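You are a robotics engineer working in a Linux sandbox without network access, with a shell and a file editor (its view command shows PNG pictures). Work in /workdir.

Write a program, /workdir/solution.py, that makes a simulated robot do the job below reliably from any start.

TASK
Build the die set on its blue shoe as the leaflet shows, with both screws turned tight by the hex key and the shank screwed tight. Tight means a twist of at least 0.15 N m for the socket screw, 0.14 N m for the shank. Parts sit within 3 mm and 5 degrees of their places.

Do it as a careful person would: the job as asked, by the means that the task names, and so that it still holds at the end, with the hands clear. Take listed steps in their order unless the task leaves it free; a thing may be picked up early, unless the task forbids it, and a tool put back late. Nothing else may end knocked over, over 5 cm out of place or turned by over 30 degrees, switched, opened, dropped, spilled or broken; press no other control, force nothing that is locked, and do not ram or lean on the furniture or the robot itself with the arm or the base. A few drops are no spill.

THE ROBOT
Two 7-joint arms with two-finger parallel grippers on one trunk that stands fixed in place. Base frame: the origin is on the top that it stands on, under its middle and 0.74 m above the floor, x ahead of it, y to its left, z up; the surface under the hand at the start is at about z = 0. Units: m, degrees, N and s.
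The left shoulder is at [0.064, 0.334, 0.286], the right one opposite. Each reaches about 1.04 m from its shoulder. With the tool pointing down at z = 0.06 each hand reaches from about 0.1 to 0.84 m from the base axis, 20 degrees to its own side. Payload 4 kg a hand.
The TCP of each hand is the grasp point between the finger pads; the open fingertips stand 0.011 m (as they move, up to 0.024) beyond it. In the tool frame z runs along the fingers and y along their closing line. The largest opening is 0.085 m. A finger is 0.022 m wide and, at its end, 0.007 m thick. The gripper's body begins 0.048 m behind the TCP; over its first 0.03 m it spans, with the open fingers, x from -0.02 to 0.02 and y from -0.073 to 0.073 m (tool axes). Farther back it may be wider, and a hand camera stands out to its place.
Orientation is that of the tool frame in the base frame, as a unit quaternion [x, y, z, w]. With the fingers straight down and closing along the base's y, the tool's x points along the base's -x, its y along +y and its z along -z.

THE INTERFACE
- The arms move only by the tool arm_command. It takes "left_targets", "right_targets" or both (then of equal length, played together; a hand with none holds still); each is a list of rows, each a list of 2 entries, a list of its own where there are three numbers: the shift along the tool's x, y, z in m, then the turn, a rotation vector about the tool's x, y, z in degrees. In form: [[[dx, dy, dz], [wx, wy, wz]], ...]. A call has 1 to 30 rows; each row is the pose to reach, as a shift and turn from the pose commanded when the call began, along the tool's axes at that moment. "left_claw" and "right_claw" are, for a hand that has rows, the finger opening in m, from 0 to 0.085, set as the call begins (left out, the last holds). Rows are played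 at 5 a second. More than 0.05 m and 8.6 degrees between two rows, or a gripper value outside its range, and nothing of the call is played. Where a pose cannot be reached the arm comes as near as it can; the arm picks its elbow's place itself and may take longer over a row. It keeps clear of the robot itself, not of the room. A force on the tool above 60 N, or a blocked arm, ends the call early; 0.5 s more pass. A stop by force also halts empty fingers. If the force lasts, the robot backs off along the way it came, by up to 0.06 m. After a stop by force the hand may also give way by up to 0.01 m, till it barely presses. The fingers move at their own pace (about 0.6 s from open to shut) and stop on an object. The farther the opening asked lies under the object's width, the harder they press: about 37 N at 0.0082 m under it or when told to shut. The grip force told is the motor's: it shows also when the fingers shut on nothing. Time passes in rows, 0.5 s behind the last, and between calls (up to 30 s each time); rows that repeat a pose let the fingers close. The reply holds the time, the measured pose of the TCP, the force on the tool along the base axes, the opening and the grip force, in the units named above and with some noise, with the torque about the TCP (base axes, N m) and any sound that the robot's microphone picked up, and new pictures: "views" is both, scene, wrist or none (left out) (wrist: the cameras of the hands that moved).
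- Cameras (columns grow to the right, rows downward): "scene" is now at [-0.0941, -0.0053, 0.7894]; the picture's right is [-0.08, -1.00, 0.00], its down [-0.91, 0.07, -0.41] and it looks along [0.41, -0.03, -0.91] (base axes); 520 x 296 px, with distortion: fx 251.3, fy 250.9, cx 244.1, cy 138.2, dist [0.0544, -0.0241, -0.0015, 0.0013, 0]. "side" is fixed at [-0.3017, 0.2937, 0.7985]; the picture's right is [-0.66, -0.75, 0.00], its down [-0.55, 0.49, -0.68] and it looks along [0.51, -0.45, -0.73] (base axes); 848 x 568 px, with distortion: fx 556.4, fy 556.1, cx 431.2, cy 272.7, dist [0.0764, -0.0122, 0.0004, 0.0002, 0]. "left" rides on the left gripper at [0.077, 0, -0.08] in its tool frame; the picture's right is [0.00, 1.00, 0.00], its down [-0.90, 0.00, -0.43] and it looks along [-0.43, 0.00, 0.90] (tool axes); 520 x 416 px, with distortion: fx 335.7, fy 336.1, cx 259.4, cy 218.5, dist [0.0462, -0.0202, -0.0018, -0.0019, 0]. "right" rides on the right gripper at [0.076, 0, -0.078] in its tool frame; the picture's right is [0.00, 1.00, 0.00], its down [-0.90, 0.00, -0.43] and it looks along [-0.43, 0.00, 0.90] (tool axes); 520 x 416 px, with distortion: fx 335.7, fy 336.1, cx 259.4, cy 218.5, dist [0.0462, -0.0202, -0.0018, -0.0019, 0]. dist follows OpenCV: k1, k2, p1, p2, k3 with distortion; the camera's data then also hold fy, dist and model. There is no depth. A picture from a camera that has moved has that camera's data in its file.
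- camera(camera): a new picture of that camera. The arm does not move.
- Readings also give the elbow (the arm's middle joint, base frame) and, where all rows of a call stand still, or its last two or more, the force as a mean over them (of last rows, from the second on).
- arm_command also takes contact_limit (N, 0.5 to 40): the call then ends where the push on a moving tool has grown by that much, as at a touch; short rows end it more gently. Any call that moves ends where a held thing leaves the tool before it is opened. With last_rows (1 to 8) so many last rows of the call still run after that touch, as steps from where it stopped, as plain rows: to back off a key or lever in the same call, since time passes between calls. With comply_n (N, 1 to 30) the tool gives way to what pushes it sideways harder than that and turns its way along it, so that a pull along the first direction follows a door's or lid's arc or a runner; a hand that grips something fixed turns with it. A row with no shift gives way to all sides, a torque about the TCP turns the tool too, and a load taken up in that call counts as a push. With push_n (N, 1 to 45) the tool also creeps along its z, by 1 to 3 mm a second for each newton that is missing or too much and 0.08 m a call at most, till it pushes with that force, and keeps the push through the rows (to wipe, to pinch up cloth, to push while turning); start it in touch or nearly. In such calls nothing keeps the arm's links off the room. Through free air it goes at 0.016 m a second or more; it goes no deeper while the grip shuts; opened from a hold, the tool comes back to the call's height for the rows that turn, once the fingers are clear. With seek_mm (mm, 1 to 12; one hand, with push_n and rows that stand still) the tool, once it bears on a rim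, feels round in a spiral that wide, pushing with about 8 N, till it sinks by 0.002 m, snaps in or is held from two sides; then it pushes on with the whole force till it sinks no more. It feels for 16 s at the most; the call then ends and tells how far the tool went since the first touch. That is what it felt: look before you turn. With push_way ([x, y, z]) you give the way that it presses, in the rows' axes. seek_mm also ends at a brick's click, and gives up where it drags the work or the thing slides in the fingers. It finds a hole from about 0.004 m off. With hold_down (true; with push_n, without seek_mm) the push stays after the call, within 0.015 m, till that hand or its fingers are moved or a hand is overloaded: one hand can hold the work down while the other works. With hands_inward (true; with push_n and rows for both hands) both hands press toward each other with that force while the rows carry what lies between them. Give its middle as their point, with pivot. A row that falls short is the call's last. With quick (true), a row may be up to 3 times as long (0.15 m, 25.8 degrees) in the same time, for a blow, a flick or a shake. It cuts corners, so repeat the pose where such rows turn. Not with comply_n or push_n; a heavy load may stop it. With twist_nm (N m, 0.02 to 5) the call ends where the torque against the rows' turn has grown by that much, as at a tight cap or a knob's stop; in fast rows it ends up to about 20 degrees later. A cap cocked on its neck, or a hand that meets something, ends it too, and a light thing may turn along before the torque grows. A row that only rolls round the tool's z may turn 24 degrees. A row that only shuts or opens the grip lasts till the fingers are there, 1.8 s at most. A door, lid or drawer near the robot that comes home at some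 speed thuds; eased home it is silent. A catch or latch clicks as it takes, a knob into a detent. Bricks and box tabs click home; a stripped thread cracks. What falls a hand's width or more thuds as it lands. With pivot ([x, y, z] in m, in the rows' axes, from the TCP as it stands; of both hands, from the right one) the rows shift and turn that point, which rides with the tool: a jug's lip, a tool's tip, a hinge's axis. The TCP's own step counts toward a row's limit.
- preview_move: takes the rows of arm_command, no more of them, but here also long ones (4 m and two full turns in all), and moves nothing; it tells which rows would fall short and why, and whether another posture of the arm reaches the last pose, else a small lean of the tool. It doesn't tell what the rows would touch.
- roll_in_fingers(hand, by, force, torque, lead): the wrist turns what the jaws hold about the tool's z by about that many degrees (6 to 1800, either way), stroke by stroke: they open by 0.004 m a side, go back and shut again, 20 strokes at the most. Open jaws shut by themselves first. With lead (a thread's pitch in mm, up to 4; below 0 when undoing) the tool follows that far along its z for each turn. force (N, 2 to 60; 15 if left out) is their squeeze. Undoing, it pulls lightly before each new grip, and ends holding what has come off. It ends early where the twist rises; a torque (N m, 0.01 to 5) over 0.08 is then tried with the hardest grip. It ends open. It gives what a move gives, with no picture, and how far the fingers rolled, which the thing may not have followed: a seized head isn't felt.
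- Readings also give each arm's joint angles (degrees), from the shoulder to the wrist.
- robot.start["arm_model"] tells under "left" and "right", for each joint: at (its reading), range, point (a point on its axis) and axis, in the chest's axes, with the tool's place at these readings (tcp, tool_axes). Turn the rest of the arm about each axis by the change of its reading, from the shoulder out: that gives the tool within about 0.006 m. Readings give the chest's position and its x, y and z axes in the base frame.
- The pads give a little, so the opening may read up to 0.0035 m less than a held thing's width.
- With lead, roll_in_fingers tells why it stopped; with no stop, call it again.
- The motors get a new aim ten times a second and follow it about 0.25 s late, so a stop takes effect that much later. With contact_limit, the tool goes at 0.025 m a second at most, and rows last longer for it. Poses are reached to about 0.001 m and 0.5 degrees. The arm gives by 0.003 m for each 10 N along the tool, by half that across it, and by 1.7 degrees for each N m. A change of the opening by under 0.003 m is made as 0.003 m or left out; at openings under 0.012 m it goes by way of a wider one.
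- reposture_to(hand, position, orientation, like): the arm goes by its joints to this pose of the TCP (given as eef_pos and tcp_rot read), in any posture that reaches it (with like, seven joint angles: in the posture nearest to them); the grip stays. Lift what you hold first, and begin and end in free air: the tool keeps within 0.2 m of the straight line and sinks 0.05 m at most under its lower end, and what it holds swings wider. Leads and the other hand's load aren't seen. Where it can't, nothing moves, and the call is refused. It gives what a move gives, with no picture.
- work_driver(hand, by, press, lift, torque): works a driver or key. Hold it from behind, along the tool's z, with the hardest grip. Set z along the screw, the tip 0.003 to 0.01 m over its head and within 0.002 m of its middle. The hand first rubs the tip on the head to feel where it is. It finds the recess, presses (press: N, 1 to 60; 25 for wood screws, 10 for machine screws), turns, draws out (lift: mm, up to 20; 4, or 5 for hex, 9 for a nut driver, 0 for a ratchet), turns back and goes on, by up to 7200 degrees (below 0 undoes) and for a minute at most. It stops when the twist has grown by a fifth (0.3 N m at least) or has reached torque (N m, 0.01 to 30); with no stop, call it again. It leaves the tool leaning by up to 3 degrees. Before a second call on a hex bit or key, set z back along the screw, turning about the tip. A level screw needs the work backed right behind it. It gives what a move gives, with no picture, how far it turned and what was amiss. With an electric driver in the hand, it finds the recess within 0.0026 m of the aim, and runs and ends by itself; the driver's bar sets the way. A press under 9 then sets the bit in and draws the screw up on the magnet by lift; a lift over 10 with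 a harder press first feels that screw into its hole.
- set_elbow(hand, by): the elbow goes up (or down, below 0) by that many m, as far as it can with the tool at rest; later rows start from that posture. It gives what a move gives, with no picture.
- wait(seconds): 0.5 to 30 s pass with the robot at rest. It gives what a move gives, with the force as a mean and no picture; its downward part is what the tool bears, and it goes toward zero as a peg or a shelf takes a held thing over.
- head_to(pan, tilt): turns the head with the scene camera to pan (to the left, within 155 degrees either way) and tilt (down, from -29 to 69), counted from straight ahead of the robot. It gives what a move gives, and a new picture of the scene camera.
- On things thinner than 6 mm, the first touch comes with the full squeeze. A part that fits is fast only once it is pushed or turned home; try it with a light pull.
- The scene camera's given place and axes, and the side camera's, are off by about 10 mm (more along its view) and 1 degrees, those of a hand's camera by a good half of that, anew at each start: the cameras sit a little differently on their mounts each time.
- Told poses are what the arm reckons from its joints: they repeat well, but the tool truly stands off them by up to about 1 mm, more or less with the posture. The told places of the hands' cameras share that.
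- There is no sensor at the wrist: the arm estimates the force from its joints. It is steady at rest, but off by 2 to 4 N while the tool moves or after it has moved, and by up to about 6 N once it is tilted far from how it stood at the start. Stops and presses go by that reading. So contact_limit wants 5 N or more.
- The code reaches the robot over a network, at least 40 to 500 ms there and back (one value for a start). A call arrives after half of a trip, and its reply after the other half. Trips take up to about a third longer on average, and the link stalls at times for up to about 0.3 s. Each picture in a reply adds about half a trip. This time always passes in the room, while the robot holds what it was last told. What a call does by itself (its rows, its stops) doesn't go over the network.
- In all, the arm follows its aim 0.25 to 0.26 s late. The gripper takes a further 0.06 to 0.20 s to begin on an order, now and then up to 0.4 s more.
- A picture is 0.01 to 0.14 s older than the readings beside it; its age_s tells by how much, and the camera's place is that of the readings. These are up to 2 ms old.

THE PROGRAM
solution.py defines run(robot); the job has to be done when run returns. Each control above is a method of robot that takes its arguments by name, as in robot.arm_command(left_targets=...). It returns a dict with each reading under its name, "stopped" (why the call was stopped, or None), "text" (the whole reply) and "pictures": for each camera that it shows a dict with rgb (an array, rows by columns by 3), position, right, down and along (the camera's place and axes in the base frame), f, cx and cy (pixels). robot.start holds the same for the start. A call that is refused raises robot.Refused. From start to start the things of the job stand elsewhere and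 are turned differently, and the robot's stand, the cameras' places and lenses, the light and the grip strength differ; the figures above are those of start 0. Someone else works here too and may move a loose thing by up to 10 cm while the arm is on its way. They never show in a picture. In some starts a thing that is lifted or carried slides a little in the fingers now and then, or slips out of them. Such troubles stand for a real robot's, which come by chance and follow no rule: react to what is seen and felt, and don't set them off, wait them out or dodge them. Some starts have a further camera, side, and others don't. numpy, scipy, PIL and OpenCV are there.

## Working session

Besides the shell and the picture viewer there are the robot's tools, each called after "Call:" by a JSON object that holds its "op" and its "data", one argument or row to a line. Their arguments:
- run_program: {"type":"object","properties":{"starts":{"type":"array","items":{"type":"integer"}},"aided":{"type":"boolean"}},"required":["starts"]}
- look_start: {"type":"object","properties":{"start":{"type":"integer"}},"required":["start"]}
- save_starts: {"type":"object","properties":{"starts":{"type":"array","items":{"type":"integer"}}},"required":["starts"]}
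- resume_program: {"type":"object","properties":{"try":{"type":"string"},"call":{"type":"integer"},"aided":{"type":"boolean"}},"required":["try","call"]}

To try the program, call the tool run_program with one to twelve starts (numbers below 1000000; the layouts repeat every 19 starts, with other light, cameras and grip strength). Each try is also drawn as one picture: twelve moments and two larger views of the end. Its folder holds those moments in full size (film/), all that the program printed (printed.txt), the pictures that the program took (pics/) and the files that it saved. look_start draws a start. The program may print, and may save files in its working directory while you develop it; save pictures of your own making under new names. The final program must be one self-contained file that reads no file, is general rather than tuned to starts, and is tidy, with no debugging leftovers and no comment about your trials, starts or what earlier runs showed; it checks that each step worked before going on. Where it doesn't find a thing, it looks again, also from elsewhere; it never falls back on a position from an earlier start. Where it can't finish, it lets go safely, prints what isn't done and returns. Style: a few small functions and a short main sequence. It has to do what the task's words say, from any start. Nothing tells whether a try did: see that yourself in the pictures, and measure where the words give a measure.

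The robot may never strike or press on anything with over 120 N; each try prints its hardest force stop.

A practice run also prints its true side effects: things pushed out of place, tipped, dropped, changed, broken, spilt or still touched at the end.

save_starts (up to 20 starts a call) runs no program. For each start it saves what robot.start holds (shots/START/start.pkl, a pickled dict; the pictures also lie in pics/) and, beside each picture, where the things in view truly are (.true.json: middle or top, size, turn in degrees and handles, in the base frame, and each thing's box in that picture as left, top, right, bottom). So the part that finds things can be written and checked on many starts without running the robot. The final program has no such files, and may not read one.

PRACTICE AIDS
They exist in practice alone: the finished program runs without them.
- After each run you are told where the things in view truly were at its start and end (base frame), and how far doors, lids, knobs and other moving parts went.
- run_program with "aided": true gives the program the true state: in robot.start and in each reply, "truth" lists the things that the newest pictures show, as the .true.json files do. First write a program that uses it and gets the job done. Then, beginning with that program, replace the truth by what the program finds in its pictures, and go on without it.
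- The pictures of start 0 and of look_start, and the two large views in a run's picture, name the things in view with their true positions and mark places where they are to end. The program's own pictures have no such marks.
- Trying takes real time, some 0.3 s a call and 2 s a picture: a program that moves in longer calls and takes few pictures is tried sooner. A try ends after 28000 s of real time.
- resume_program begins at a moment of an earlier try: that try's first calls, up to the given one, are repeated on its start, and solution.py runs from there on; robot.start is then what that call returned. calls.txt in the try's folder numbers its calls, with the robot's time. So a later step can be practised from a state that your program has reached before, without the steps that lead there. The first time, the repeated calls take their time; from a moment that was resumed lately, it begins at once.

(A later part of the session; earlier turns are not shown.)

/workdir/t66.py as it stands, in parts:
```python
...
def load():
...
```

```bash
cd /workdir; cat > t85.py <<'EOF'
import pickle,glob,sys
import numpy as np
def recs(run):
    f=open(f'runs/{run}/views.pkl','rb'); R=[]
    while True:
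        try: R.append(pickle.load(f))
        except EOFError: return R
if __name__=='__main__':
  for d in sorted(glob.glob('runs/02[68]_*')):
    R=recs(d[5:]); last=None
    for n,cam,caller,st in R:
        s=[t for t in st['truth'] if t['name']=='socket screw']
        if len(s)==2: last=s
    print(d,[(t['centre'][2],t['yaw']) for t in last])
  print(last[0])
EOF
python3 t85.py; sed -n '/== tightening/,/== thin/p' runs/028_start78/log.txt | grep -v "shows line_up" | tail -32 | cut -c1-260
```

```text
runs/026_start55 [(0.033, -105.0), (0.033, 22.0)]
runs/026_start63 [(0.033, 25.0), (0.033, 49.0)]
runs/026_start64 [(0.033, 10.0), (0.033, -170.0)]
runs/026_start65 [(0.033, -1.0), (0.033, 25.0)]
runs/026_start66 [(0.033, 160.0), (0.033, 87.0)]
runs/026_start67 [(0.033, -148.0), (0.033, 48.0)]
runs/026_start68 [(0.033, 64.0), (0.033, 19.0)]
runs/026_start69 [(0.033, -42.0), (0.033, 130.0)]
runs/026_start70 [(0.033, 166.0), (0.033, -152.0)]
runs/026_start73 [(0.033, -57.0), (0.033, -59.0)]
runs/026_start76 [(0.033, 15.0), (0.033, -84.0)]
runs/026_start77 [(0.04, 34.0), (0.04, -5.0)]
runs/028_start134 [(0.033, 35.0), (0.033, -25.0)]
runs/028_start71 [(0.033, 30.0), (0.033, -5.0)]
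runs/028_start72 [(0.033, -69.0), (0.033, 76.0)]
runs/028_start74 [(0.033, -100.0), (0.033, 13.0)]
runs/028_start75 [(0.033, -165.0), (0.033, -17.0)]
runs/028_start78 [(0.034, -53.0), (0.033, 8.0)]
runs/028_start79 [(0.033, -75.0), (0.033, 114.0)]
runs/028_start80 [(0.033, -109.0), (0.033, -2.0)]
runs/028_start81 [(0.033, 157.0), (0.033, -51.0)]
runs/028_start82 [(0.033, 13.0), (0.033, -62.0)]
runs/028_start83 [(0.033, 11.0), (0.033, 14.0)]
runs/028_start96 [(0.04, 33.0), (0.005, 144.0)]
{'name': 'socket screw', 'centre': [0.225, 0.028, 0.04], 'size': [0.013, 0.013, 0.046], 'yaw': 33.0, 'tilt': 0, 'foot_top_z': [0.017, 0.063]}
[460 782s]   grip err [-1.3  0.2 -0.6] tilt 0 yaw 0.0 fits [31.8 32. ] CORRECTED foot [-0.1 -0.2 -0.4] [ 0.1 -0.1 -0. ] -> err [-1.3  0.1 -0.2] tilt 0 yaw 0.0 tip [  1.4  -6.4 111.1] lean 3.4
[462 790s]   arm_comm r push_n=7 z=172.4 F=[-1.1 -0.5  5.6] w=16.3 load [-21.6 -13.4  61.1] tilt 0.2 
[463 797s]   arm_comm r push_n=7 twist_n=0.33 z=166.5 F=[ 0.4 -0.9  6.9] T=-0.03 w=16.3 load [-20.1 -13.3  55.2] tilt 0.4 
[472 809s]   grip err [-0.9  0.2 -0.1] tilt 0 yaw -0.1 fits [32.9 32.8] CORRECTED foot [-0.4  0.  -0.2] [ 0.  -0.2 -0. ] -> err [-0.7  0.2  0.1] tilt 0 yaw -0.1 tip [  1.   -6.4 110.9] lean 3.4
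[474 816s]   arm_comm r push_n=7 z=166.3 F=[-1.3 -1.1  6.2] w=16.3 load [-21.7 -14.5  55.2] tilt 0.2 
[475 826s]   arm_comm r push_n=7 twist_n=0.33 z=165.7 F=[-3.  -0.6  5.3] T=0.01 w=16.3 load [-20.9 -14.   54.6] tilt 0.1 
[484 837s]   grip err [-1.4  0.9  1.1] tilt 1 yaw -0.3 fits [32.7 33. ] CORRECTED foot [ 0.3 -0.8  0.2] [0.4 0.1 0. ] -> err [-1.6  0.6  0.8] tilt 1 yaw -0.3 tip [  1.3  -7.1 111.1] lean 3.8
[486 844s]   arm_comm r push_n=7 z=165.5 F=[-1.6 -0.8  7.8] w=16.3 load [-20.9 -14.7  54.1] tilt 0.3 
[487 851s]   arm_comm r push_n=7 twist_n=0.33 z=164.7 F=[-1.8  0.5  1.1] T=0.00 w=16.3 load [-20.1 -12.7  53.3] tilt 0.5 stopped in row 21 (right hand): the torque grew by the amount asked; the commanded pose is now the measured one
[495 859s]   grip err [-1.1  1.4  0.5] tilt 1 yaw -0.6 fits [32.6 32.9] CORRECTED foot [-0.6 -1.1 -0.5] [ 0.6 -0.2 -0. ] -> err [-0.8  0.9  0.9] tilt 1 yaw -0.6 tip [  0.7  -8.2 110.7] lean 4.4
[497 866s]   arm_comm r push_n=7 z=168.7 F=[-1.3  1.1  5.5] w=16.3 load [-21.2 -14.   57.7] tilt 0.3 
[498 874s]   arm_comm r push_n=7 twist_n=0.33 z=168.0 F=[-1.   0.3  3.8] T=0.02 w=16.3 load [-21.  -13.5  57. ] tilt 0.4 
[503 880s]   arm_comm r right_c=0.0 z=167.9 F=[-0.2  0.1  0.5] w=16.3 load [-20.3 -14.6  56.9] tilt 0.8 
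[511 891s]   grip err [-10.7   1.9   2.9] tilt 9 yaw 0.4 fits [18.1  9.5] CORRECTED foot [-2.1 -2.6  4.1] [1.4 5.9 0.1] -> err [-2.7  0.4 -1.5] tilt 9 yaw 0.3 tip [ -0.9  -2.6 115.1] lean 6.0
[518 902s]   grip err [-2.4 -0.4 -1.6] tilt 4 yaw 0.2 fits [32.6 19.6] CORRECTED foot [ 1.9  1.  -2.5] [-0.5  3.6  0.1] -> err [-0.9 -0.   0.6] tilt 4 yaw 0.2 tip [  1.   -1.6 112.6] lean 9.5
[525 912s]   grip err [-1.6  0.6 -0.2] tilt 0 yaw -0.5 fits [32.4 32.7] CORRECTED foot [ 0.2 -0.4 -0. ] [ 0.2  0.  -0. ] -> err [-1.8  0.4 -0.2] tilt 0 yaw -0.5 tip [  1.2  -2.  112.5] lean 9.5
[532 924s]   grip err [-1.3  1.1  1. ] tilt 0 yaw -0.4 fits [33.2 33.3] CORRECTED foot [-0.5  0.3  0.3] [-0.1  0.   0. ] -> err [-1.1  0.7  0.8] tilt 0 yaw -0.4 tip [  0.7  -1.7 112.8] lean 9.5
[537 934s]   arm_comm r contact=8 z=128.5 F=[0.9 1.3 0.3] w=16.3 load [271.   84.9  17.1] tilt 0.3 
[538 936s]   arm_comm r contact=7 z=117.0 F=[-1.3  1.4  2. ] w=16.3 load [271.2  85.    5.7] tilt 0.2 stopped in row 5 (right hand): the force on the tool changed by as much as was asked; the commanded pose now lies on the row's line, as far along as the tool 
[541 938s]  choose hex key 0.1s right w 16 bother 0.0 pitch 0 spin 81 -> pitch 0 spin 5
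[545 941s]   shows take hex key edge [39.2 39.3] moved [ 0.2 -0.3] 0.1 err [-0.1 -0.   0. ] tilt 0 yaw 0.2
[547 944s]   arm_comm r contact=9 z=117.3 F=[-0.4  0.5  0.1] w=25.3  
[548 946s]   arm_comm r right_c=0.0 z=117.5 F=[-0.5  0.6  0.6] w=16.3  
[556 955s]   grip err [-0.1  0.3 -0.8] tilt 0 yaw 0.2 fits [32.6 32.8] CORRECTED foot [ 1.9  0.  -0.8] [0.  0.4 0. ] -> err [-1.5  0.4  0. ] tilt 0 yaw 0.2 tip [  2.5   0.  111.7] lean 0.6
[563 966s]   grip err [-1.5  0.   0.6] tilt 0 yaw 0.4 fits [32.8 33.3] CORRECTED foot [-0.3  0.4  0.3] [-0.2 -0.1  0. ] -> err [-1.3  0.2  0.3] tilt 0 yaw 0.4 tip [  2.2   0.4 111.9] lean 0.5
[565 973s]   arm_comm r push_n=7 z=168.5 F=[-1.   0.1  6.2] w=16.3 load [-21.6 -14.5  56.5] tilt 0.2 
[566 976s]   arm_comm r push_n=7 twist_n=0.33 z=164.7 F=[0.4 0.8 1.1] T=0.01 w=16.3 load [-21.7 -14.   52.8] tilt 0.5 stopped in row 8 (right hand): the torque grew by the amount asked; the commanded pose is now the measured one
[574 985s]   grip err [-0.5  1.3  0.9] tilt 0 yaw -0.7 fits [33.1 33.4] CORRECTED foot [-0.8 -1.1 -0.2] [ 0.6 -0.2 -0. ] -> err [-0.9  0.7  1.1] tilt 0 yaw -0.7 tip [  1.4  -0.8 111.7] lean 0.5
[580 995s]   arm_comm r contact=8 z=128.9 F=[-1.   0.8  0.8] w=16.3 load [270.7  83.7  17.2] tilt 0.3 
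[581 997s]   arm_comm r contact=7 z=117.4 F=[-2.1  1.3  2.3] w=16.3 load [272.1  85.    5.6] tilt 0.3 stopped in row 5 (right hand): the force on the tool changed by as much as was asked; the commanded pose now lies on the row's line, as far along as the tool 
[585 1006s]   idle at left [ 70.2 380.3 319.1  -0.3   0.1  -0.2] slack 12
[585 1006s] == thin pillar
```

```bash
cd /workdir; ls; ls runs | tail -30; wc -l dev/*.py solution.py
```

```text
build.py
dev
drops23.pkl
drops23_true.pkl
ed.py
fix6.pkl
held17.pkl
held22.pkl
keylog.py
klog.py
mk_drop.py
mk_drop2.py
mont.py
old17
old21
old22
old23
old24
p1.py
p2.py
p5.py
p6.py
pa.txt
pb.txt
pics
plan_test.py
runs
sh_a.pkl
sh_b.pkl
shots
sits22.pkl
solution.py
start0
t1.py
t10.py
t11.py
t12.py
t13.py
t14.py
t15.py
t16.py
t17.py
t18.py
t19.py
t2.py
t20.py
t21.py
t22.py
t23.py
t24.py
t25.py
t26.py
t3.py
t30.py
t31.py
t32.py
t33.py
t34.py
t35.py
t36.py
t37.py
t38.py
t39.py
t4.py
t40.py
t41.py
t42.py
t43.py
t44.py
t45.py
t46.py
t47.py
t48.py
t49.py
t5.py
t50.py
t51.py
t52.py
t53.py
t54.py
t55.py
t56.py
t57.py
t58.py
t59.py
t6.py
t60.py
t61.py
t62.py
t63.py
t64.py
t65.py
t66.py
t67.py
t68.py
t69.py
t7.py
t70.py
t71.py
t72.py
t73.py
t74.py
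t75.py
t8.py
t80.py
t81.py
t82.py
t83.py
t84.py
t85.py
t9.py
tools_truth.py
unused.py
v
024_start18
024_start20
024_start22
024_start25
025_start20
026_start55
026_start63
026_start64
026_start65
026_start66
026_start67
026_start68
026_start69
026_start70
026_start73
026_start76
026_start77
027_start77
028_start134
028_start71
028_start72
028_start74
028_start75
028_start78
028_start79
028_start80
028_start81
028_start82
028_start83
028_start96
   200 dev/a_world.py
   238 dev/b_arm.py
    37 dev/base0.py
    67 dev/base1.py
   380 dev/c_eyes.py
    62 dev/cam.py
   533 dev/d_bench.py
    27 dev/e1.py
    35 dev/e2.py
    46 dev/e3.py
    87 dev/e4.py
    38 dev/e5.py
    57 dev/e6.py
    22 dev/e7.py
   235 dev/e_build.py
    21 dev/extra.py
    44 dev/extra_drop.py
    28 dev/extra_head.py
    21 dev/extra_plain.py
    27 dev/fake.py
    73 dev/lab.py
    91 dev/perch.py
    87 dev/wrap.py
  1684 solution.py
  4140 total
```

```bash
cd /workdir; cat dev/e_build.py
```

```text
# ---------------------------------------------------------------- building the die

STROKE, PRESS, SCREW_TWIST, SHANK_TWIST = 248, 7, 0.33, 0.3
SEATED_SCREW = 0.01


def sits(bench, arm, thing):
    """Whether a part is seen in its place, from where the hand is or else from above."""
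    yaw = heading(thing.middle - arm.shoulder)
    for pose in [arm.pose] + [downward(thing.middle + UP * 0.12, yaw + spin) for spin in (0, 90, -90)]:
        seen = Thing(thing.kind, thing.pose)
        if (bench.try_to_go(arm, pose) and shows([bench.view(arm.name)], [seen], bench.solids(thing), 0.2)
                and norm(seen.middle - thing.middle) < (0.0016 if thing.kind == "screw" else 0.003)):
            return True
    return False


def fit_part(bench, kind, place, entry, free=0.0):
    """Puts a part's foot at a place on the shoe. It meets its guide at the height entry, and is let go
    from free above its place (mm)."""
    depth, free = (entry - place[2]) * MM, free * MM
    above = shift(z=free) @ bench.die[0].pose @ shift(*np.array(place) * MM)
    goals = [above @ turn(z=yaw) for yaw in range(0, 360, KINDS[kind].symmetry or 20)]
    plan = fetch(bench, kind, goals, depth - free + HOVER)
    arm = plan.arm
    goal = bring(bench, arm, [plan.goal] + easiest(arm, goals), depth - free + HOVER)
    seat, firm = inv(bench.die[0].pose) @ shift(z=-free) @ goal, arm.pose[2, 2] < -0.8
    with suppress(Slip):  # from right over its place it may well drop into it
        if not any(sink(arm, line_up(bench, arm, seat, depth), depth, free, firm, attempt) for attempt in range(4)):
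            raise Trouble(f"the {kind} does not go in")
    let_go(arm, max(depth, LIFT))
    bench.die.append(Thing(kind, bench.die[0].pose @ seat))
    if not sits(bench, arm, bench.die[-1]):
        bench.die.pop()
        raise Trouble(f"the {kind} is not in its place")


def reach_over(bench, place, opening):
    """Brings a hand, pointing down, to just over a place on the die; tells the arm and its pose at that place."""
    for arm in sorted(bench.arms, key=lambda arm: arm is not bench.working):
        bench.use(arm)
        arm.fingers(opening)
        poses = [downward(apply(bench.die[0].pose, place), yaw) for yaw in range(0, 360, 30)]
        for pose in sorted(poses, key=lambda pose: awkwardness(arm, pose)):
            before = bench.die[0].pose
            if (room(arm, shift(z=0.004) @ pose, LIFT, opening, bench.obstacles(arm)) > 0.002
                    and bench.try_to_go(arm, shift(z=LIFT) @ pose)):
                if not shows([bench.view(arm.name)], bench.die, bench.solids(*bench.die)):
                    raise Trouble("the shoe is not where it was")
                return arm, bench.die[0].pose @ inv(before) @ pose
    raise Trouble("the die cannot be reached")


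def press_bush(bench):
    """Presses the bush flush with the die block, with the shut fingertips."""
    bench.die[-1].pose = bench.die[0].pose @ shift(z=0.02)
    arm, flush = reach_over(bench, UP * (0.036 + fingertip(0)), 0)
    arm.move(shift(z=0.022) @ flush)
    arm.feel(shift(z=-0.002) @ flush, 10, 0.003)
    arm.push(45)
    arm.push(5, 4)
    if arm.pose[2, 3] > flush[2, 3] + 0.0015:
        raise Trouble("the bush does not go home")
    arm.move(shift(z=LIFT) @ arm.pose)


def slant(arm):
    """By how many degrees the load's axis is off the fingers'."""
    return np.degrees(np.arccos(min(-arm.grip[2, 2], 1)))


def aim_key(bench, head):
    """Brings the key over a screw's head (a pose in the shoe's frame), wound back for a stroke, and tells where the
    head is. A key that has tilted or crept far in the fingers is taken anew from its stand."""
    for _ in range(6):
        pose = bench.die[0].pose @ head
        if not bench.working.load:
            pick_up_key(bench)
            fetch(bench, "hex key", [pose @ turn(z=yaw) for yaw in range(0, 360, 20)], HOVER + 0.005)
        arm = bench.working
        goal = line_up_key(bench, arm, head @ turn(z=STROKE / 2 - arm.polar(pose @ inv(arm.grip))[5]))
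        if slant(arm) < 15 and norm(apply(arm.grip, UP * arm.hold) - UP * 0.004) < 0.009:
            return goal
        stow_key(bench, arm)
    raise Trouble("the hex key does not stay straight in the fingers")


def straighten_key(arm):
    """Swings the hand, with an eased grip, about the key's handle till it is in line with the key, which the screw
    holds by its tip."""
    handle = apply(arm.grip, UP * arm.hold)
    grip = shift(*handle) @ swing(arm.grip[:3, 2], -UP) @ shift(*-handle) @ arm.grip
    arm.move(shift(z=0.0015) @ arm.pose)
    arm.fingers(arm.opening - 0.001)
    arm.move(arm.load.pose @ inv(grip), step=0.0002)
    arm.grip = grip
    arm.fingers(0)


def turn_key(arm, goal, screw):
    """Sets the key on a screw's head and, if it has not missed that, makes one stroke under a light press.
    Tells whether the screw was felt to be tight."""
    def sunk():
        return SEATED_SCREW + screw.height - arm.load.pose[2, 3]

    arm.move(shift(z=0.004) @ goal @ inv(arm.grip), step=0.005)
    arm.push(PRESS, 14)
    if sunk() > 0.0065:
        return False
    tip = shift(z=arm.load.pose[2, 3] - goal[2, 3]) @ goal
    rows = arm.rows([tip @ turn(z=-angle) @ inv(arm.grip) for angle in np.linspace(4, STROKE, 30)])
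    stopped = arm.command(rows, push_n=PRESS, twist_nm=SCREW_TWIST)
    tight = "torque" in stopped and 0.002 < sunk() < 0.0065 and slant(arm) < 6
    if slant(arm) > 4 and sunk() < 0.0065:
        straighten_key(arm)
    return tight


def drive(bench, screw):
    """Turns a screw with the key till it has twice stopped by its twist. A stroke is a little over four sixths
    of a turn, so that the key drops into the socket again early in the next."""
    head, stops = inv(bench.die[0].pose) @ shift(*screw.pose[:3, 3] + UP * screw.height), 0
    for stroke in range(28):
        goal, arm = aim_key(bench, head @ scatter(stroke - 16)), bench.working
        stops += turn_key(arm, goal, screw)
        arm.move(shift(z=goal[2, 3] + HOVER - arm.load.pose[2, 3]) @ arm.pose, step=0.01)
        if stops == 2:
            screw.pose = shift(z=SEATED_SCREW - screw.pose[2, 3]) @ screw.pose
            return
    raise Trouble("a screw does not come tight")


def tighten_screws(bench):
    for screw in [thing for thing in bench.die if thing.kind == "screw"]:
        if screw.pose[2, 3] > SEATED_SCREW + 0.001:
            drive(bench, screw)
    if bench.working.load:
        stow_key(bench, bench.working)
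    bench.dismiss_idle()
    pick_up_key(bench)


def screw_on_shank(bench):
    arm, pick = reach_over(bench, UP * (0.117 + fingertip(0.02)), 0.02 + PLAY)
    close_on(arm, pick, 0.02, "shank")
    arm.push(4, 4)
    replies = (arm.read(arm.robot.roll_in_fingers(hand=arm.name, by=1440, force=20, torque=SHANK_TWIST, lead=2))
               for _ in range(4))
    if not any("rose to the torque" in reply["text"] for reply in replies):
        raise Trouble("the shank does not come tight")
    arm.move(shift(z=LIFT) @ arm.pose, step=0.02)
    bench.die[-1].pose = shift(z=0.083 - bench.die[-1].pose[2, 3]) @ bench.die[-1].pose
    if not sits(bench, arm, bench.die[-1]):
        raise Trouble("the shank is not in its place")


STEPS = {
    "die block": (fit_part, "die block", (0, 0, 20), 42),
    "bush": (fit_part, "bush", (0, 0, 33), 36, 0.5),
    "pressing the bush": (press_bush,),
    "stripper plate": (fit_part, "stripper plate", (0, 0, 36), 42),
    "first screw": (fit_part, "screw", (*TAPPED[0], 17), 48, 11),
    "second screw": (fit_part, "screw", (*TAPPED[1], 17), 48, 11),
    "tightening the screws": (tighten_screws,),
    "thin pillar": (fit_part, "thin pillar", (-56, 0, 3), 20),
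    "thick pillar": (fit_part, "thick pillar", (56, 0, 3), 20),
    "first spring": (fit_part, "spring", (-56, 0, 20), 103),
    "second spring": (fit_part, "spring", (56, 0, 20), 103),
    "top plate": (fit_part, "top plate", (0, 0, 70), 103),
    "punch": (fit_part, "punch", (0, 0, 44), 90.5, 6),
    "shank": (fit_part, "shank", (0, 0, 88), 96.5),
    "screwing the shank tight": (screw_on_shank,),
}


def free_hand(bench):
    """Backs the working hand out upward, and sets down what it still holds."""
    arm = bench.working
    load, arm.load = arm.load, None
    if load:
        arm.fingers(0)
    if not load or arm.opening < 0.003:
        return let_go(arm, max(0.15 - arm.pose[2, 3], 0.01))
    arm.load = load
    arm.follow(line(arm.pose, shift(z=max(0.115 - load.pose[2, 3], 0.005)) @ arm.pose, 0.015))
    if by_handle(arm):
        return stow_key(bench, arm)
    tilts = [tilt for tilt in load.shape.rests if tilt or load.kind != "hex key"]
    goals = [goal for tilt in tilts for poses in open_places(bench, load, tilt) for goal in easiest(arm, poses)]
    set_down(bench, arm, bring(bench, arm, goals, LIFT))


def carry_out(bench, name):
    """Does a step; after a mishap frees the hand, looks the bench over and tries again."""
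    action, *details = STEPS[name]
    for attempt in range(7):
        for arm in bench.arms:
            arm.retries = attempt
        try:
            if attempt:
                free_hand(bench)
                survey(bench)
            return action(bench, *details)
        except (Trouble, bench.robot.Refused) as trouble:
            reason = trouble
    raise Trouble(reason)


def withdraw(bench):
    """Empties the hand and sends the arms home. What finds no proper place is lowered where it is till it bears."""
    arm = bench.working
    for last_resort in (False, False, True):
        with suppress(Trouble, bench.robot.Refused):
            if last_resort and arm.load:
                arm.feel(shift(z=-0.13) @ arm.pose, 7)
                let_go(arm)
            free_hand(bench)
            bench.dismiss_idle()
            return bench.go(arm, arm.home)
    print("The arms could not be withdrawn.")


def run(robot):
    bench, left = Bench(robot), list(STEPS)
    try:
        find_bearings(bench)
        spread_arms(bench)
        find_leaflet(bench)
        survey(bench)
        while left:
            carry_out(bench, left[0])
            left.pop(0)
    except (Trouble, robot.Refused) as trouble:
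        print(f"Stopped because {trouble}. Not done: {', '.join(left)}.")
    withdraw(bench)
```

```bash
cd /workdir; cat t85.py; cat t83.py; cat dev/wrap.py; cat build.py
```

```text
import pickle,glob,sys
import numpy as np
def recs(run):
    f=open(f'runs/{run}/views.pkl','rb'); R=[]
    while True:
        try: R.append(pickle.load(f))
        except EOFError: return R
if __name__=='__main__':
  for d in sorted(glob.glob('runs/02[68]_*')):
    R=recs(d[5:]); last=None
    for n,cam,caller,st in R:
        s=[t for t in st['truth'] if t['name']=='socket screw']
        if len(s)==2: last=s
    print(d,[(t['centre'][2],t['yaw']) for t in last])
  print(last[0])
import glob,re,sys
for f in sorted(glob.glob(f'runs/{sys.argv[1]}_*/log.txt')):
    out=[]; on=False
    for l in open(f):
        if '== tightening' in l: on=True
        elif '==' in l: on=False
        if not on: continue
        if 'twist_n' in l:
            z=re.search(r'load \[ *\S+ +\S+ +([\d.]+) *\] tilt ([\d.]+)',l); T=re.search(r'T=(\S+)',l).group(1)
            out.append((f"{float(z.group(1)):.0f}" if z else '?')+(f'!{T}' if 'torque' in l else ''))
        elif 'push_n=7' in l and float(re.search(r'load \[ *\S+ +\S+ +([\d.]+)',l).group(1))<49.5: out.append('MISS')
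        elif 'choose' in l: out.append('TAKE')
        elif 'TROUBLE' in l or 'REFUSED' in l: out.append('<'+l.split('] ')[1].strip()[:40]+'>')
        elif 'CORRECTED' in l:
            m=re.search(r'lean ([\d.]+)',l)
            if float(m.group(1))>4: out.append(f'(lean {m.group(1)})')
    print(f[5:16],' '.join(out))
# ================================================================ development wrapper (not part of the final file)
import pickle as _pk, time as _time, traceback as _tb, re as _re
np.set_printoptions(precision=1, suppress=True, linewidth=200)
_NAMES = {'die shoe': 'shoe', 'die bush': 'bush', 'die spring': 'spring', 'socket screw': 'screw'}
_S = dict(n=0, t=0.0, truth=[], bench=None, recs=[], quiet=False)
def P(*a): print(f"[{_S['n']} {_S['t']:.0f}s]", *a, file=open('log.txt', 'a'))
def _special(text):
    return ' | '.join(l for l in text.split('\n') if l.strip() and not _re.match(r'^(time_s|left_|right_|left joints|right joints|chest |head pan|truth|\s|New picture|Picture)', l))[:420]
class _Robot:
    def __init__(s, robot): s.r = robot; s.start = robot.start; s.Refused = robot.Refused
    def __getattr__(s, name):
        f = getattr(s.r, name)
        def call(**k):
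            try: r = f(**k)
            except Exception as e:
                _S['n'] += 1; P('REFUSED', name, str(e)[:300]); raise
            _S['n'] += 1; _S['t'] = r.get('time_s', _S['t'])
            if r.get('pictures') and 'truth' in r: _S['truth'] = r['truth']
            opts = {a: b for a, b in k.items() if 'targets' not in a and a != 'push_way'}
            hand = k.get('hand') or ('left' if 'left_targets' in k else 'right')
            if name == 'preview_move':
                if 'fall short' in r['text']: P('preview:', r['text'][:200].replace('\n', ' '))
            elif name not in ('camera', 'set_elbow', 'head_to') and (r.get('stopped') or set(opts) - {hand + '_claw'} or opts.get(hand + '_claw') == 0 or 'sound' in r['text'].lower()):
                b = _S['bench']; a = b.arms[hand == 'right']; ld = ''
                if a.load:
                    p = shift(*r[hand + '_eef_pos']); p[:3, :3] = Rotation.from_quat(r[hand + '_tcp_rot']).as_matrix()
                    q = inv(b.die[0].pose) @ p @ a.grip; ld = f"load {q[:3, 3] * 1000} tilt {np.degrees(np.arccos(min(q[2, 2], 1))):.1f}"
                P(' ', name[:8], hand[0], ' '.join(f'{x[:7]}={y}' for x, y in opts.items() if x != 'hand'), f"z={r[hand + '_eef_pos'][2] * 1000:.1f} F={np.array(r[hand + '_force'])}{f" T={r[hand + '_torque'][2]:.2f}" if 'twist_nm' in k else ''} w={r[hand + '_grip_width'] * 1000:.1f}", ld, _special(r['text']))
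            return r
        return call
def _err(thing):
    c = [t for t in _S['truth'] if _NAMES.get(t['name'], t['name']) == thing.kind]
    if not c: return ''
    t = min(c, key=lambda t: norm(thing.middle - t['centre']))
    return f"err {(thing.middle - t['centre']) * 1000} tilt {t['tilt']}" + (f" yaw {(heading(thing.pose[:, 0]) - t['yaw'] + 90) % 180 - 90:.1f}" if thing.shape.symmetry else '')
def _state(b): return dict(die=[(t.kind, t.pose) for t in b.die], loose=[(t.kind, t.pose) for t in b.loose], fixed=[tuple(s) for s in b.fixed], racks={k: [tuple(s) for s in v] for k, v in b.racks.items()}, frame=b.frame, stand=b.stand, working=b.arms.index(b.working),
                           arms=[dict(home=a.home, mount=a.mount, grip=a.grip, hold=a.hold, pose=a.pose, elbow=a.elbow, opening=a.opening, load=(a.load.kind, a.load.pose) if a.load else None) for a in b.arms], n=_S['n'], truth=_S['truth'])
def _restore(b, st):
    b.die = [Thing(*t) for t in st['die']]; b.loose = [Thing(k, p @ turn(z=90 * (abs(p[2, 0]) > 0.5))) for k, p in st['loose']]; b.fixed = [Solid(*s) for s in st['fixed']]
    b.racks = {k: [Solid(*s) for s in v] for k, v in st['racks'].items()}; b.frame = st['frame']; b.stand = st.get('stand') if 'hold' in st['arms'][0] else None; b.working = b.arms[st['working']]
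    for a, d in zip(b.arms, st['arms']):
        a.home, a.mount, a.grip, a.pose, a.elbow, a.opening = d['home'], d['mount'], d['grip'], d['pose'], d['elbow'], d['opening']
        a.hold = d.get('hold')
        a.load = None if d['load'] is None else b.loose.pop(d['load']) if isinstance(d['load'], int) else Thing(*d['load'])
def _patch(name, after=None, before=None):
    f = globals()[name]
    def g(*a, **k):
        if before: before(*a, **k)
        t0 = _time.process_time(); r = f(*a, **k); _S['cpu'] = _time.process_time() - t0
        if after: after(r, *a, **k)
        return r
    globals()[name] = g
_init = Bench.__init__
def _binit(s, robot): _init(s, robot); _S['bench'] = s
Bench.__init__ = _binit
_view = Bench.view
def _bview(s, camera, picture=None):
    v = _view(s, camera, picture)
    _pk.dump((_S['n'], camera, _tb.extract_stack()[-2].name, _state(s)), open('views.pkl', 'ab')); return v
Bench.view = _bview
def _tinit(s, text): Exception.__init__(s, text); P('TROUBLE', text)
Trouble.__init__ = _tinit
def _before_step(b, name):
    _pk.dump(_state(b), open(f"state_{name.replace(' ', '_')}.pkl", 'wb')); P('==', name)
    if name == STOP_AT: raise SystemExit
_patch('carry_out', before=_before_step)
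_patch('take_stock', lambda r, b, v: P('stock: missing', r, len(v), 'views', f"{_S['cpu']:.0f}s", '; '.join(f"{t.kind} {t.middle[:2] * 1000}" + ('' if t.upright else ' L') for t in b.die[:1] + b.loose)))
_patch('choose', lambda p, b, t, *a: P(' choose', t.kind, f"{_S['cpu']:.1f}s", p and f"{p.arm.name} w {p.grasp.width * 1000:.0f} bother {p.grasp.bother} pitch {np.degrees(np.arcsin(p.grasp.pick[2, 0])):.0f} spin {p.arm.polar(p.grasp.pick)[5]:.0f} -> pitch {np.degrees(np.arcsin((p.goal @ inv(p.grasp.grip))[2, 0])):.0f} spin {p.arm.polar(p.goal @ inv(p.grasp.grip))[5]:.0f}"))
exec(EXTRA)
_run = run
def run(robot):
    try:
        if RESUME:
            st = _pk.load(open(f"/workdir/runs/{RESUME[0]}/state_{RESUME[1].replace(' ', '_')}.pkl", 'rb')); _S['n'] = st['n']
            first = _pk.load(open(f"/workdir/runs/{RESUME[0]}/start.pkl", 'rb')); _pk.dump(first, open('start.pkl', 'wb'))
            r = _Robot(robot); r.start = first; b = Bench(r); _restore(b, st)
            names = list(STEPS)
            for name in names[names.index(RESUME[1]):]: carry_out(b, name)
            withdraw(b)
        else:
            _pk.dump(dict(robot.start), open('start.pkl', 'wb'))
            _run(_Robot(robot))
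        P('END')
    except SystemExit:
        P('EXIT')
    except Exception:
        P(_tb.format_exc()); print('CRASH', _tb.format_exc()[-300:])
"""python3 build.py final | dev [stop=STEP] [resume=RUN:STEP]"""
import sys, glob, pickle
core='\n\n\n'.join(open(p).read().strip() for p in sorted(glob.glob('dev/[a-e]_*.py')))+'\n'
if sys.argv[1]=='final': open('solution.py','w').write(core)
else:
    o=dict(a.split('=',1) for a in sys.argv[2:]); res=tuple(o['resume'].split(':')) if 'resume' in o else None
    open('solution.py','w').write(core+f"\n\nSTOP_AT={o.get('stop')!r}\nRESUME={res!r}\nEXTRA={open('dev/extra.py').read()!r}\n"+open('dev/wrap.py').read())
    if res: print('call',pickle.load(open(f"runs/{res[0]}/state_{res[1].replace(' ','_')}.pkl",'rb'))['n'])
compile(open('solution.py').read(),'solution.py','exec')
```

```bash
cd /workdir; cat dev/b_arm.py
```

```text
# ---------------------------------------------------------------- the arms

OPEN = 0.085
STILL = [[0, 0, 0], [0, 0, 0]]
CHANCE = np.random.default_rng(0)
HAND_BODY = [slab(38, 86, -100, -66, 8), slab(36, 56, -66, -48), slab(20, 36, -120, -82, at=(-43, 0)),
             slab(26, 28, -111, -85, at=(79, 0), lean=turn(y=-25)), slab(36, 14, -122, -102, at=(52, 0)),
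             rod(78, -160, -99), slab(50, 92, -172, -133, 8, at=(58, 0)), rod(86, -310, -160)]
BODY_POINTS = np.concatenate([skin(solid, max(0.015, min(solid.half) * 0.75)) for solid in HAND_BODY])


def fingertip(opening):
    """How far the fingertips stand beyond the TCP."""
    return np.interp(opening, [0, 0.016, 0.035, 0.048, 0.06, 0.07, OPEN],
                     [0.024, 0.0244, 0.0232, 0.0214, 0.019, 0.0164, 0.011])


def bar(start, end, width):
    """A link of a finger between two pivots (their y and z in the tool's frame)."""
    frame = shift(0, *(start + end) / 2 * MM) @ turn(x=heading(end - start)) @ turn(y=90)
    return Solid(frame, np.array([7, norm(end - start) / 2 + 7, width / 2]) * MM, 7 * MM)


def finger_solids(opening):
    tip, gap = fingertip(opening) / MM, opening / 2 / MM
    root, joint, heel, knuckle, drive = np.array([(13, -77), (gap + 7.5, tip - 44.5), (gap + 25.5, tip - 51),
                                                  (min(56 + gap / 3, 62), -63.5 - 0.56 * gap), (36, -83)])
    finger = [slab(22, 7.5, tip - 38, tip, at=(0, gap + 3.75)), slab(15, 7, tip - 38, tip - 6, at=(0, gap + 10)),
              bar(root, joint, 38), bar(joint, heel, 27), bar(heel, knuckle, 27), bar(knuckle, drive, 14)]
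    return finger + placed(turn(z=180), finger)


@cache
def finger_points(millimetres):
    return np.concatenate([skin(solid, 0.012) for solid in finger_solids(millimetres * MM)])


def outline(opening, load=()):
    """Points on the fingers and on what they carry, in the tool's frame."""
    return np.concatenate([finger_points(round(opening / MM))] + [skin(solid, 0.011) for solid in load])


class Arm:
    def __init__(self, robot, name):
        self.robot, self.name = robot, name
        self.side = 1 if name == "left" else -1
        model = robot.start["arm_model"][name]
        points = np.array(model["point"]) + robot.start["chest position"]
        self.shoulder = np.array([*points[0, :2], points[1, 2]])
        self.upper, self.fore = norm(points[3] - points[1]), norm(points[5] - points[3])
        self.hand = norm(np.array(model["tcp"]) - model["point"][5])
        self.base = link(self.shoulder * [1, 1, 0], self.shoulder + UP * 0.06, 0.058)
        self.wound = model["at"][6] * model["axis"][6][2]
        self.mount = self.load = self.grip = self.hold = None
        self.winding, self.retries = 168, 0
        self.read(robot.start)
        self.home, self.camera = self.pose, inv(self.pose) @ camera_pose(robot.start["pictures"][name])

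    def read(self, reply):
        self.pose = shift(*reply[f"{self.name}_eef_pos"])
        self.pose[:3, :3] = Rotation.from_quat(reply[f"{self.name}_tcp_rot"]).as_matrix()
        self.opening = reply[f"{self.name}_grip_width"]
        self.joints = reply[f"{self.name}_joint angles"]
        self.elbow = np.array(reply[f"{self.name}_elbow"])
        if self.load:
            self.load.pose = self.pose @ self.grip
        return reply

    def is_at(self, pose, within):
        miss = inv(self.pose) @ pose
        return max(norm(miss[:3, 3]), 0.1 * norm(np.radians(rotvec(miss)))) < within

    def wrist(self, pose):
        return pose[:3, 3] - self.hand * pose[:3, 2]

    def posture(self, pose):
        """The lean, bend, roll, nod and spin of the joints for a tool pose with the elbow up, and the elbow's place."""
        way = self.wrist(pose) - self.shoulder
        bend = np.arccos(np.clip((way @ way - self.upper ** 2 - self.fore ** 2) / (2 * self.upper * self.fore), -1, 1))
        lean = np.arctan2(norm(way[:2]), way[2])
        lean -= np.arctan2(self.fore * np.sin(bend), self.upper + self.fore * np.cos(bend))
        upper_arm = turn(z=heading(way)) @ turn(y=np.degrees(lean))
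        rest = (upper_arm @ turn(y=np.degrees(bend)))[:3, :3].T @ pose[:3, :3]
        angles = (np.degrees(lean), np.degrees(bend), heading(rest[:, 2]),
                  np.degrees(np.arccos(np.clip(rest[2, 2], -1, 1))), heading([rest[2, 0], -rest[2, 1]]))
        return angles, self.shoulder + upper_arm[:3, 2] * self.upper

    def slack(self, pose):
        """How many degrees the posture for a pose keeps from the nearest limit or stretched joint."""
        lean, bend, roll, nod, spin = self.posture(pose)[0]
        return min(lean + 2, bend - 15, 143 - bend, 120 - abs(roll), nod - 10, 113 - nod, self.winding - abs(spin))

    def solids(self, pose, elbow):
        return ([self.base, link(self.shoulder, elbow, 0.046), link(elbow, self.wrist(pose), 0.055)]
                + placed(pose, HAND_BODY + finger_solids(self.opening)))

    def clearance(self, poses, points, solids):
        """The least room between the solids and this arm at any of the poses; points are those of outline()."""
        poses = np.array(poses)
        places, axes = poses[:, None, :3, 3], poses[:, :3, :3].transpose(0, 2, 1)
        spine = places + np.outer([0.04, -0.04, -0.12, -0.2, -0.28], UP) @ axes
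        joints = np.array([[self.wrist(pose), self.posture(pose)[1], self.shoulder] for pose in poses])
        limbs = np.linspace(joints[:, :2], joints[:, 1:], 8)
        tips, body = places + points @ axes, places + BODY_POINTS @ axes
        room = min(body[..., 2].min() - 0.004, distance(limbs, solids).min() - 0.06)
        for solid in solids + [self.base]:
            near = distance(spine, [solid]).min(1) < 0.15
            if near.any():
                room = min(room, distance(tips[near], [solid]).min(), distance(body[near], [solid]).min() - 0.002)
        return room

    def polar(self, pose):
        """A tool pose as the wrist's bearing and reach from the shoulder, the height, the tilt and the spin."""
        way = self.wrist(pose) - self.shoulder
        own = turn(z=-heading(way)) @ pose
        tilt = swing(-UP, own[:3, 2])
        return np.array([heading(way), norm(way[:2]), pose[2, 3], *rotvec(tilt)[:2], heading((tilt.T @ own)[:, 0])])

    def unpolar(self, bearing, reach, height, tilt_x=0.0, tilt_y=0.0, spin=0.0):
        pose = turn(z=bearing) @ turn(tilt_x, tilt_y) @ downward((0, 0, 0), spin)
        place = self.shoulder + apply(turn(z=bearing), [reach, 0, 0]) + self.hand * pose[:3, 2]
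        return shift(place[0], place[1], height) @ pose

    def arc(self, start, end):
        """Poses that lead round the shoulder from one pose to another, a row apart."""
        first, last = self.polar(start), self.polar(end)
        probe = [self.unpolar(*state) for state in np.linspace(first, last, 7)]
        steps = [inv(a) @ b for a, b in zip(probe, probe[1:])]
        pace = 0.028 if self.load else 0.046
        count = int(6 * max(max(norm(step[:3, 3]) / pace, norm(rotvec(step)) / 8) for step in steps)) + 1
        return [self.unpolar(*state) for state in np.linspace(first, last, count + 1)[1:]]

    def courses(self, start, goal, points, roundabout):
        """The poses at which a way may bend: straight over the start, maybe one with the arm drawn in, and
        straight over the goal. Roundabout ones are picked by chance."""
        for drawn_in, floor in product((False, True), (0.07, 0.1, 0.135, 0.17, 0.22, 0.29, 0.04)):
            floors = CHANCE.uniform(0.02, 0.25, 2) if roundabout else (floor, floor)
            stops = [shift(z=max(low - apply(pose, points)[:, 2].min(), 0)) @ pose
                     for pose, low in zip((start, goal), floors)]
            near, far = sorted(map(self.polar, stops), key=lambda state: state[1])
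            middle = near + (far - near) * (CHANCE.random(6) if roundabout else 0.7)
            if roundabout:
                middle[1:3] = CHANCE.uniform((0.3, 0.12), (0.55, 0.42))
                middle[3:] *= CHANCE.random(3) < 0.7
            else:
                middle[1] = 0.38
            yield [stops[0], self.unpolar(*middle), stops[1]] if drawn_in or roundabout else stops

    def route(self, start, goal, points, solids, roundabout=False):
        """A roomy way up from the start, across and down to the goal; None if there is none."""
        best, most, tightest = None, 0.003, min(self.clearance([start], points, solids) - 0.001, 0.001)
        for stops in self.courses(start, goal, points, roundabout):
            across = [pose for a, b in zip(stops, stops[1:]) for pose in self.arc(a, b)]
            if min(map(self.slack, across)) < min(self.slack(start), 0):
                continue
            halves = [line(a, b, 0.03)[0] for a, b in zip(stops[:1] + across, across)]
            free = self.clearance(across + halves, points, solids)
            if (free > most and self.clearance(line(start, stops[0], 0.015), points, solids) > tightest
                    and self.clearance(line(stops[-1], goal, 0.015), points, solids) > 0.001):
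                best, most = line(start, stops[0]) + across + line(stops[-1], goal), free + 0.002
            if most > 0.017:
                break
        return best

    def rows(self, poses):
        rows, last = [], np.zeros(3)
        for pose in poses:
            step = inv(self.pose) @ pose
            angle = rotvec(step)
            last = min(angle, angle * (1 - 360 / max(norm(angle), 1e-9)), key=lambda a: norm(a - last))
            rows.append([step[:3, 3].tolist(), last.tolist()])
        return rows

    def can_follow(self, *legs):
        rows = self.rows([pose for leg in legs for pose in leg[::-int(np.ceil(len(leg) / (30 // len(legs))))][::-1]])
        return "fall short" not in self.robot.preview_move(**{f"{self.name}_targets": rows})["text"]

    def command(self, rows, opening=None, **options):
        """Plays the rows; tells why they were stopped, if they were."""
        if opening is not None:
            options[f"{self.name}_claw"] = float(np.clip(opening, 0, OPEN))
        stopped = self.read(self.robot.arm_command(**{f"{self.name}_targets": rows}, **options))["stopped"] or ""
        if self.load and ("left the tool" in stopped or self.opening < 0.003):
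            raise Slip(f"the {self.load.kind} slipped out of the fingers")
        return stopped

    def follow(self, poses, opening=None):
        """Goes through the poses in free air; tells whether the arm could reach the last."""
        for first in range(0, len(poses), 29):
            chunk = poses[first:first + 29]
            stopped = self.command(self.rows(chunk + chunk[-1:]), opening)
            if not stopped and not self.is_at(chunk[-1], 0.0015):
                stopped = self.command(self.rows(line(self.pose, chunk[-1], 0.01)))
            if stopped:
                raise Trouble(f"the {self.name} arm was {stopped}")
            if not self.is_at(chunk[-1], 0.004):
                return False
        return True

    def move(self, goal, opening=None, step=0.04):
        if not self.follow(line(self.pose, goal, step), opening):
            raise Trouble(f"the {self.name} arm did not get there")

    def travel(self, goal, solids):
        """Goes to the goal round the solids, if there is a way; tells whether it got there."""
        points = outline(self.opening, placed(self.grip, self.load.shape.solids) if self.load else [])
        if self.slack(goal) > 0 and self.clearance([goal], points, solids) > 0.001:
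            for attempt in range(10):
                way = self.route(self.pose, goal, points, solids, roundabout=attempt > 0)
                if way and self.can_follow(way) and self.follow(way):
                    self.raise_elbow()
                    return True
        return False

    def feel(self, goal, force, step=0.005):
        """Goes straight to the goal, or till it meets that force; tells whether it did."""
        return bool(self.command(self.rows(line(self.pose, goal, step)), contact_limit=force))

    def fingers(self, opening):
        self.command([STILL], opening)

    def push(self, force, rows=10, **options):
        """Presses straight down with that force."""
        self.command([STILL] * rows, push_n=force, push_way=(-self.pose[2, :3]).tolist(), **options)

    def raise_elbow(self):
        """Brings the elbow back up to where the plans expect it."""
        if self.posture(self.pose)[1][2] > self.elbow[2] + 0.012:
            self.read(self.robot.set_elbow(hand=self.name, by=0.2))

    def face_front(self):
        """Turns the shoulder round if it reaches out backward, where it would soon come to the end of its range."""
        if abs(self.joints[2]) > 90:
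            lean, bend, _, nod, _ = self.posture(self.pose)[0]
            self.read(self.robot.reposture_to(
                hand=self.name, position=self.pose[:3, 3].tolist(),
                orientation=Rotation.from_matrix(self.pose[:3, :3]).as_quat().tolist(),
                like=[-self.side * self.polar(self.pose)[0], lean, 0, bend, 0, nod, self.joints[6]]))
```

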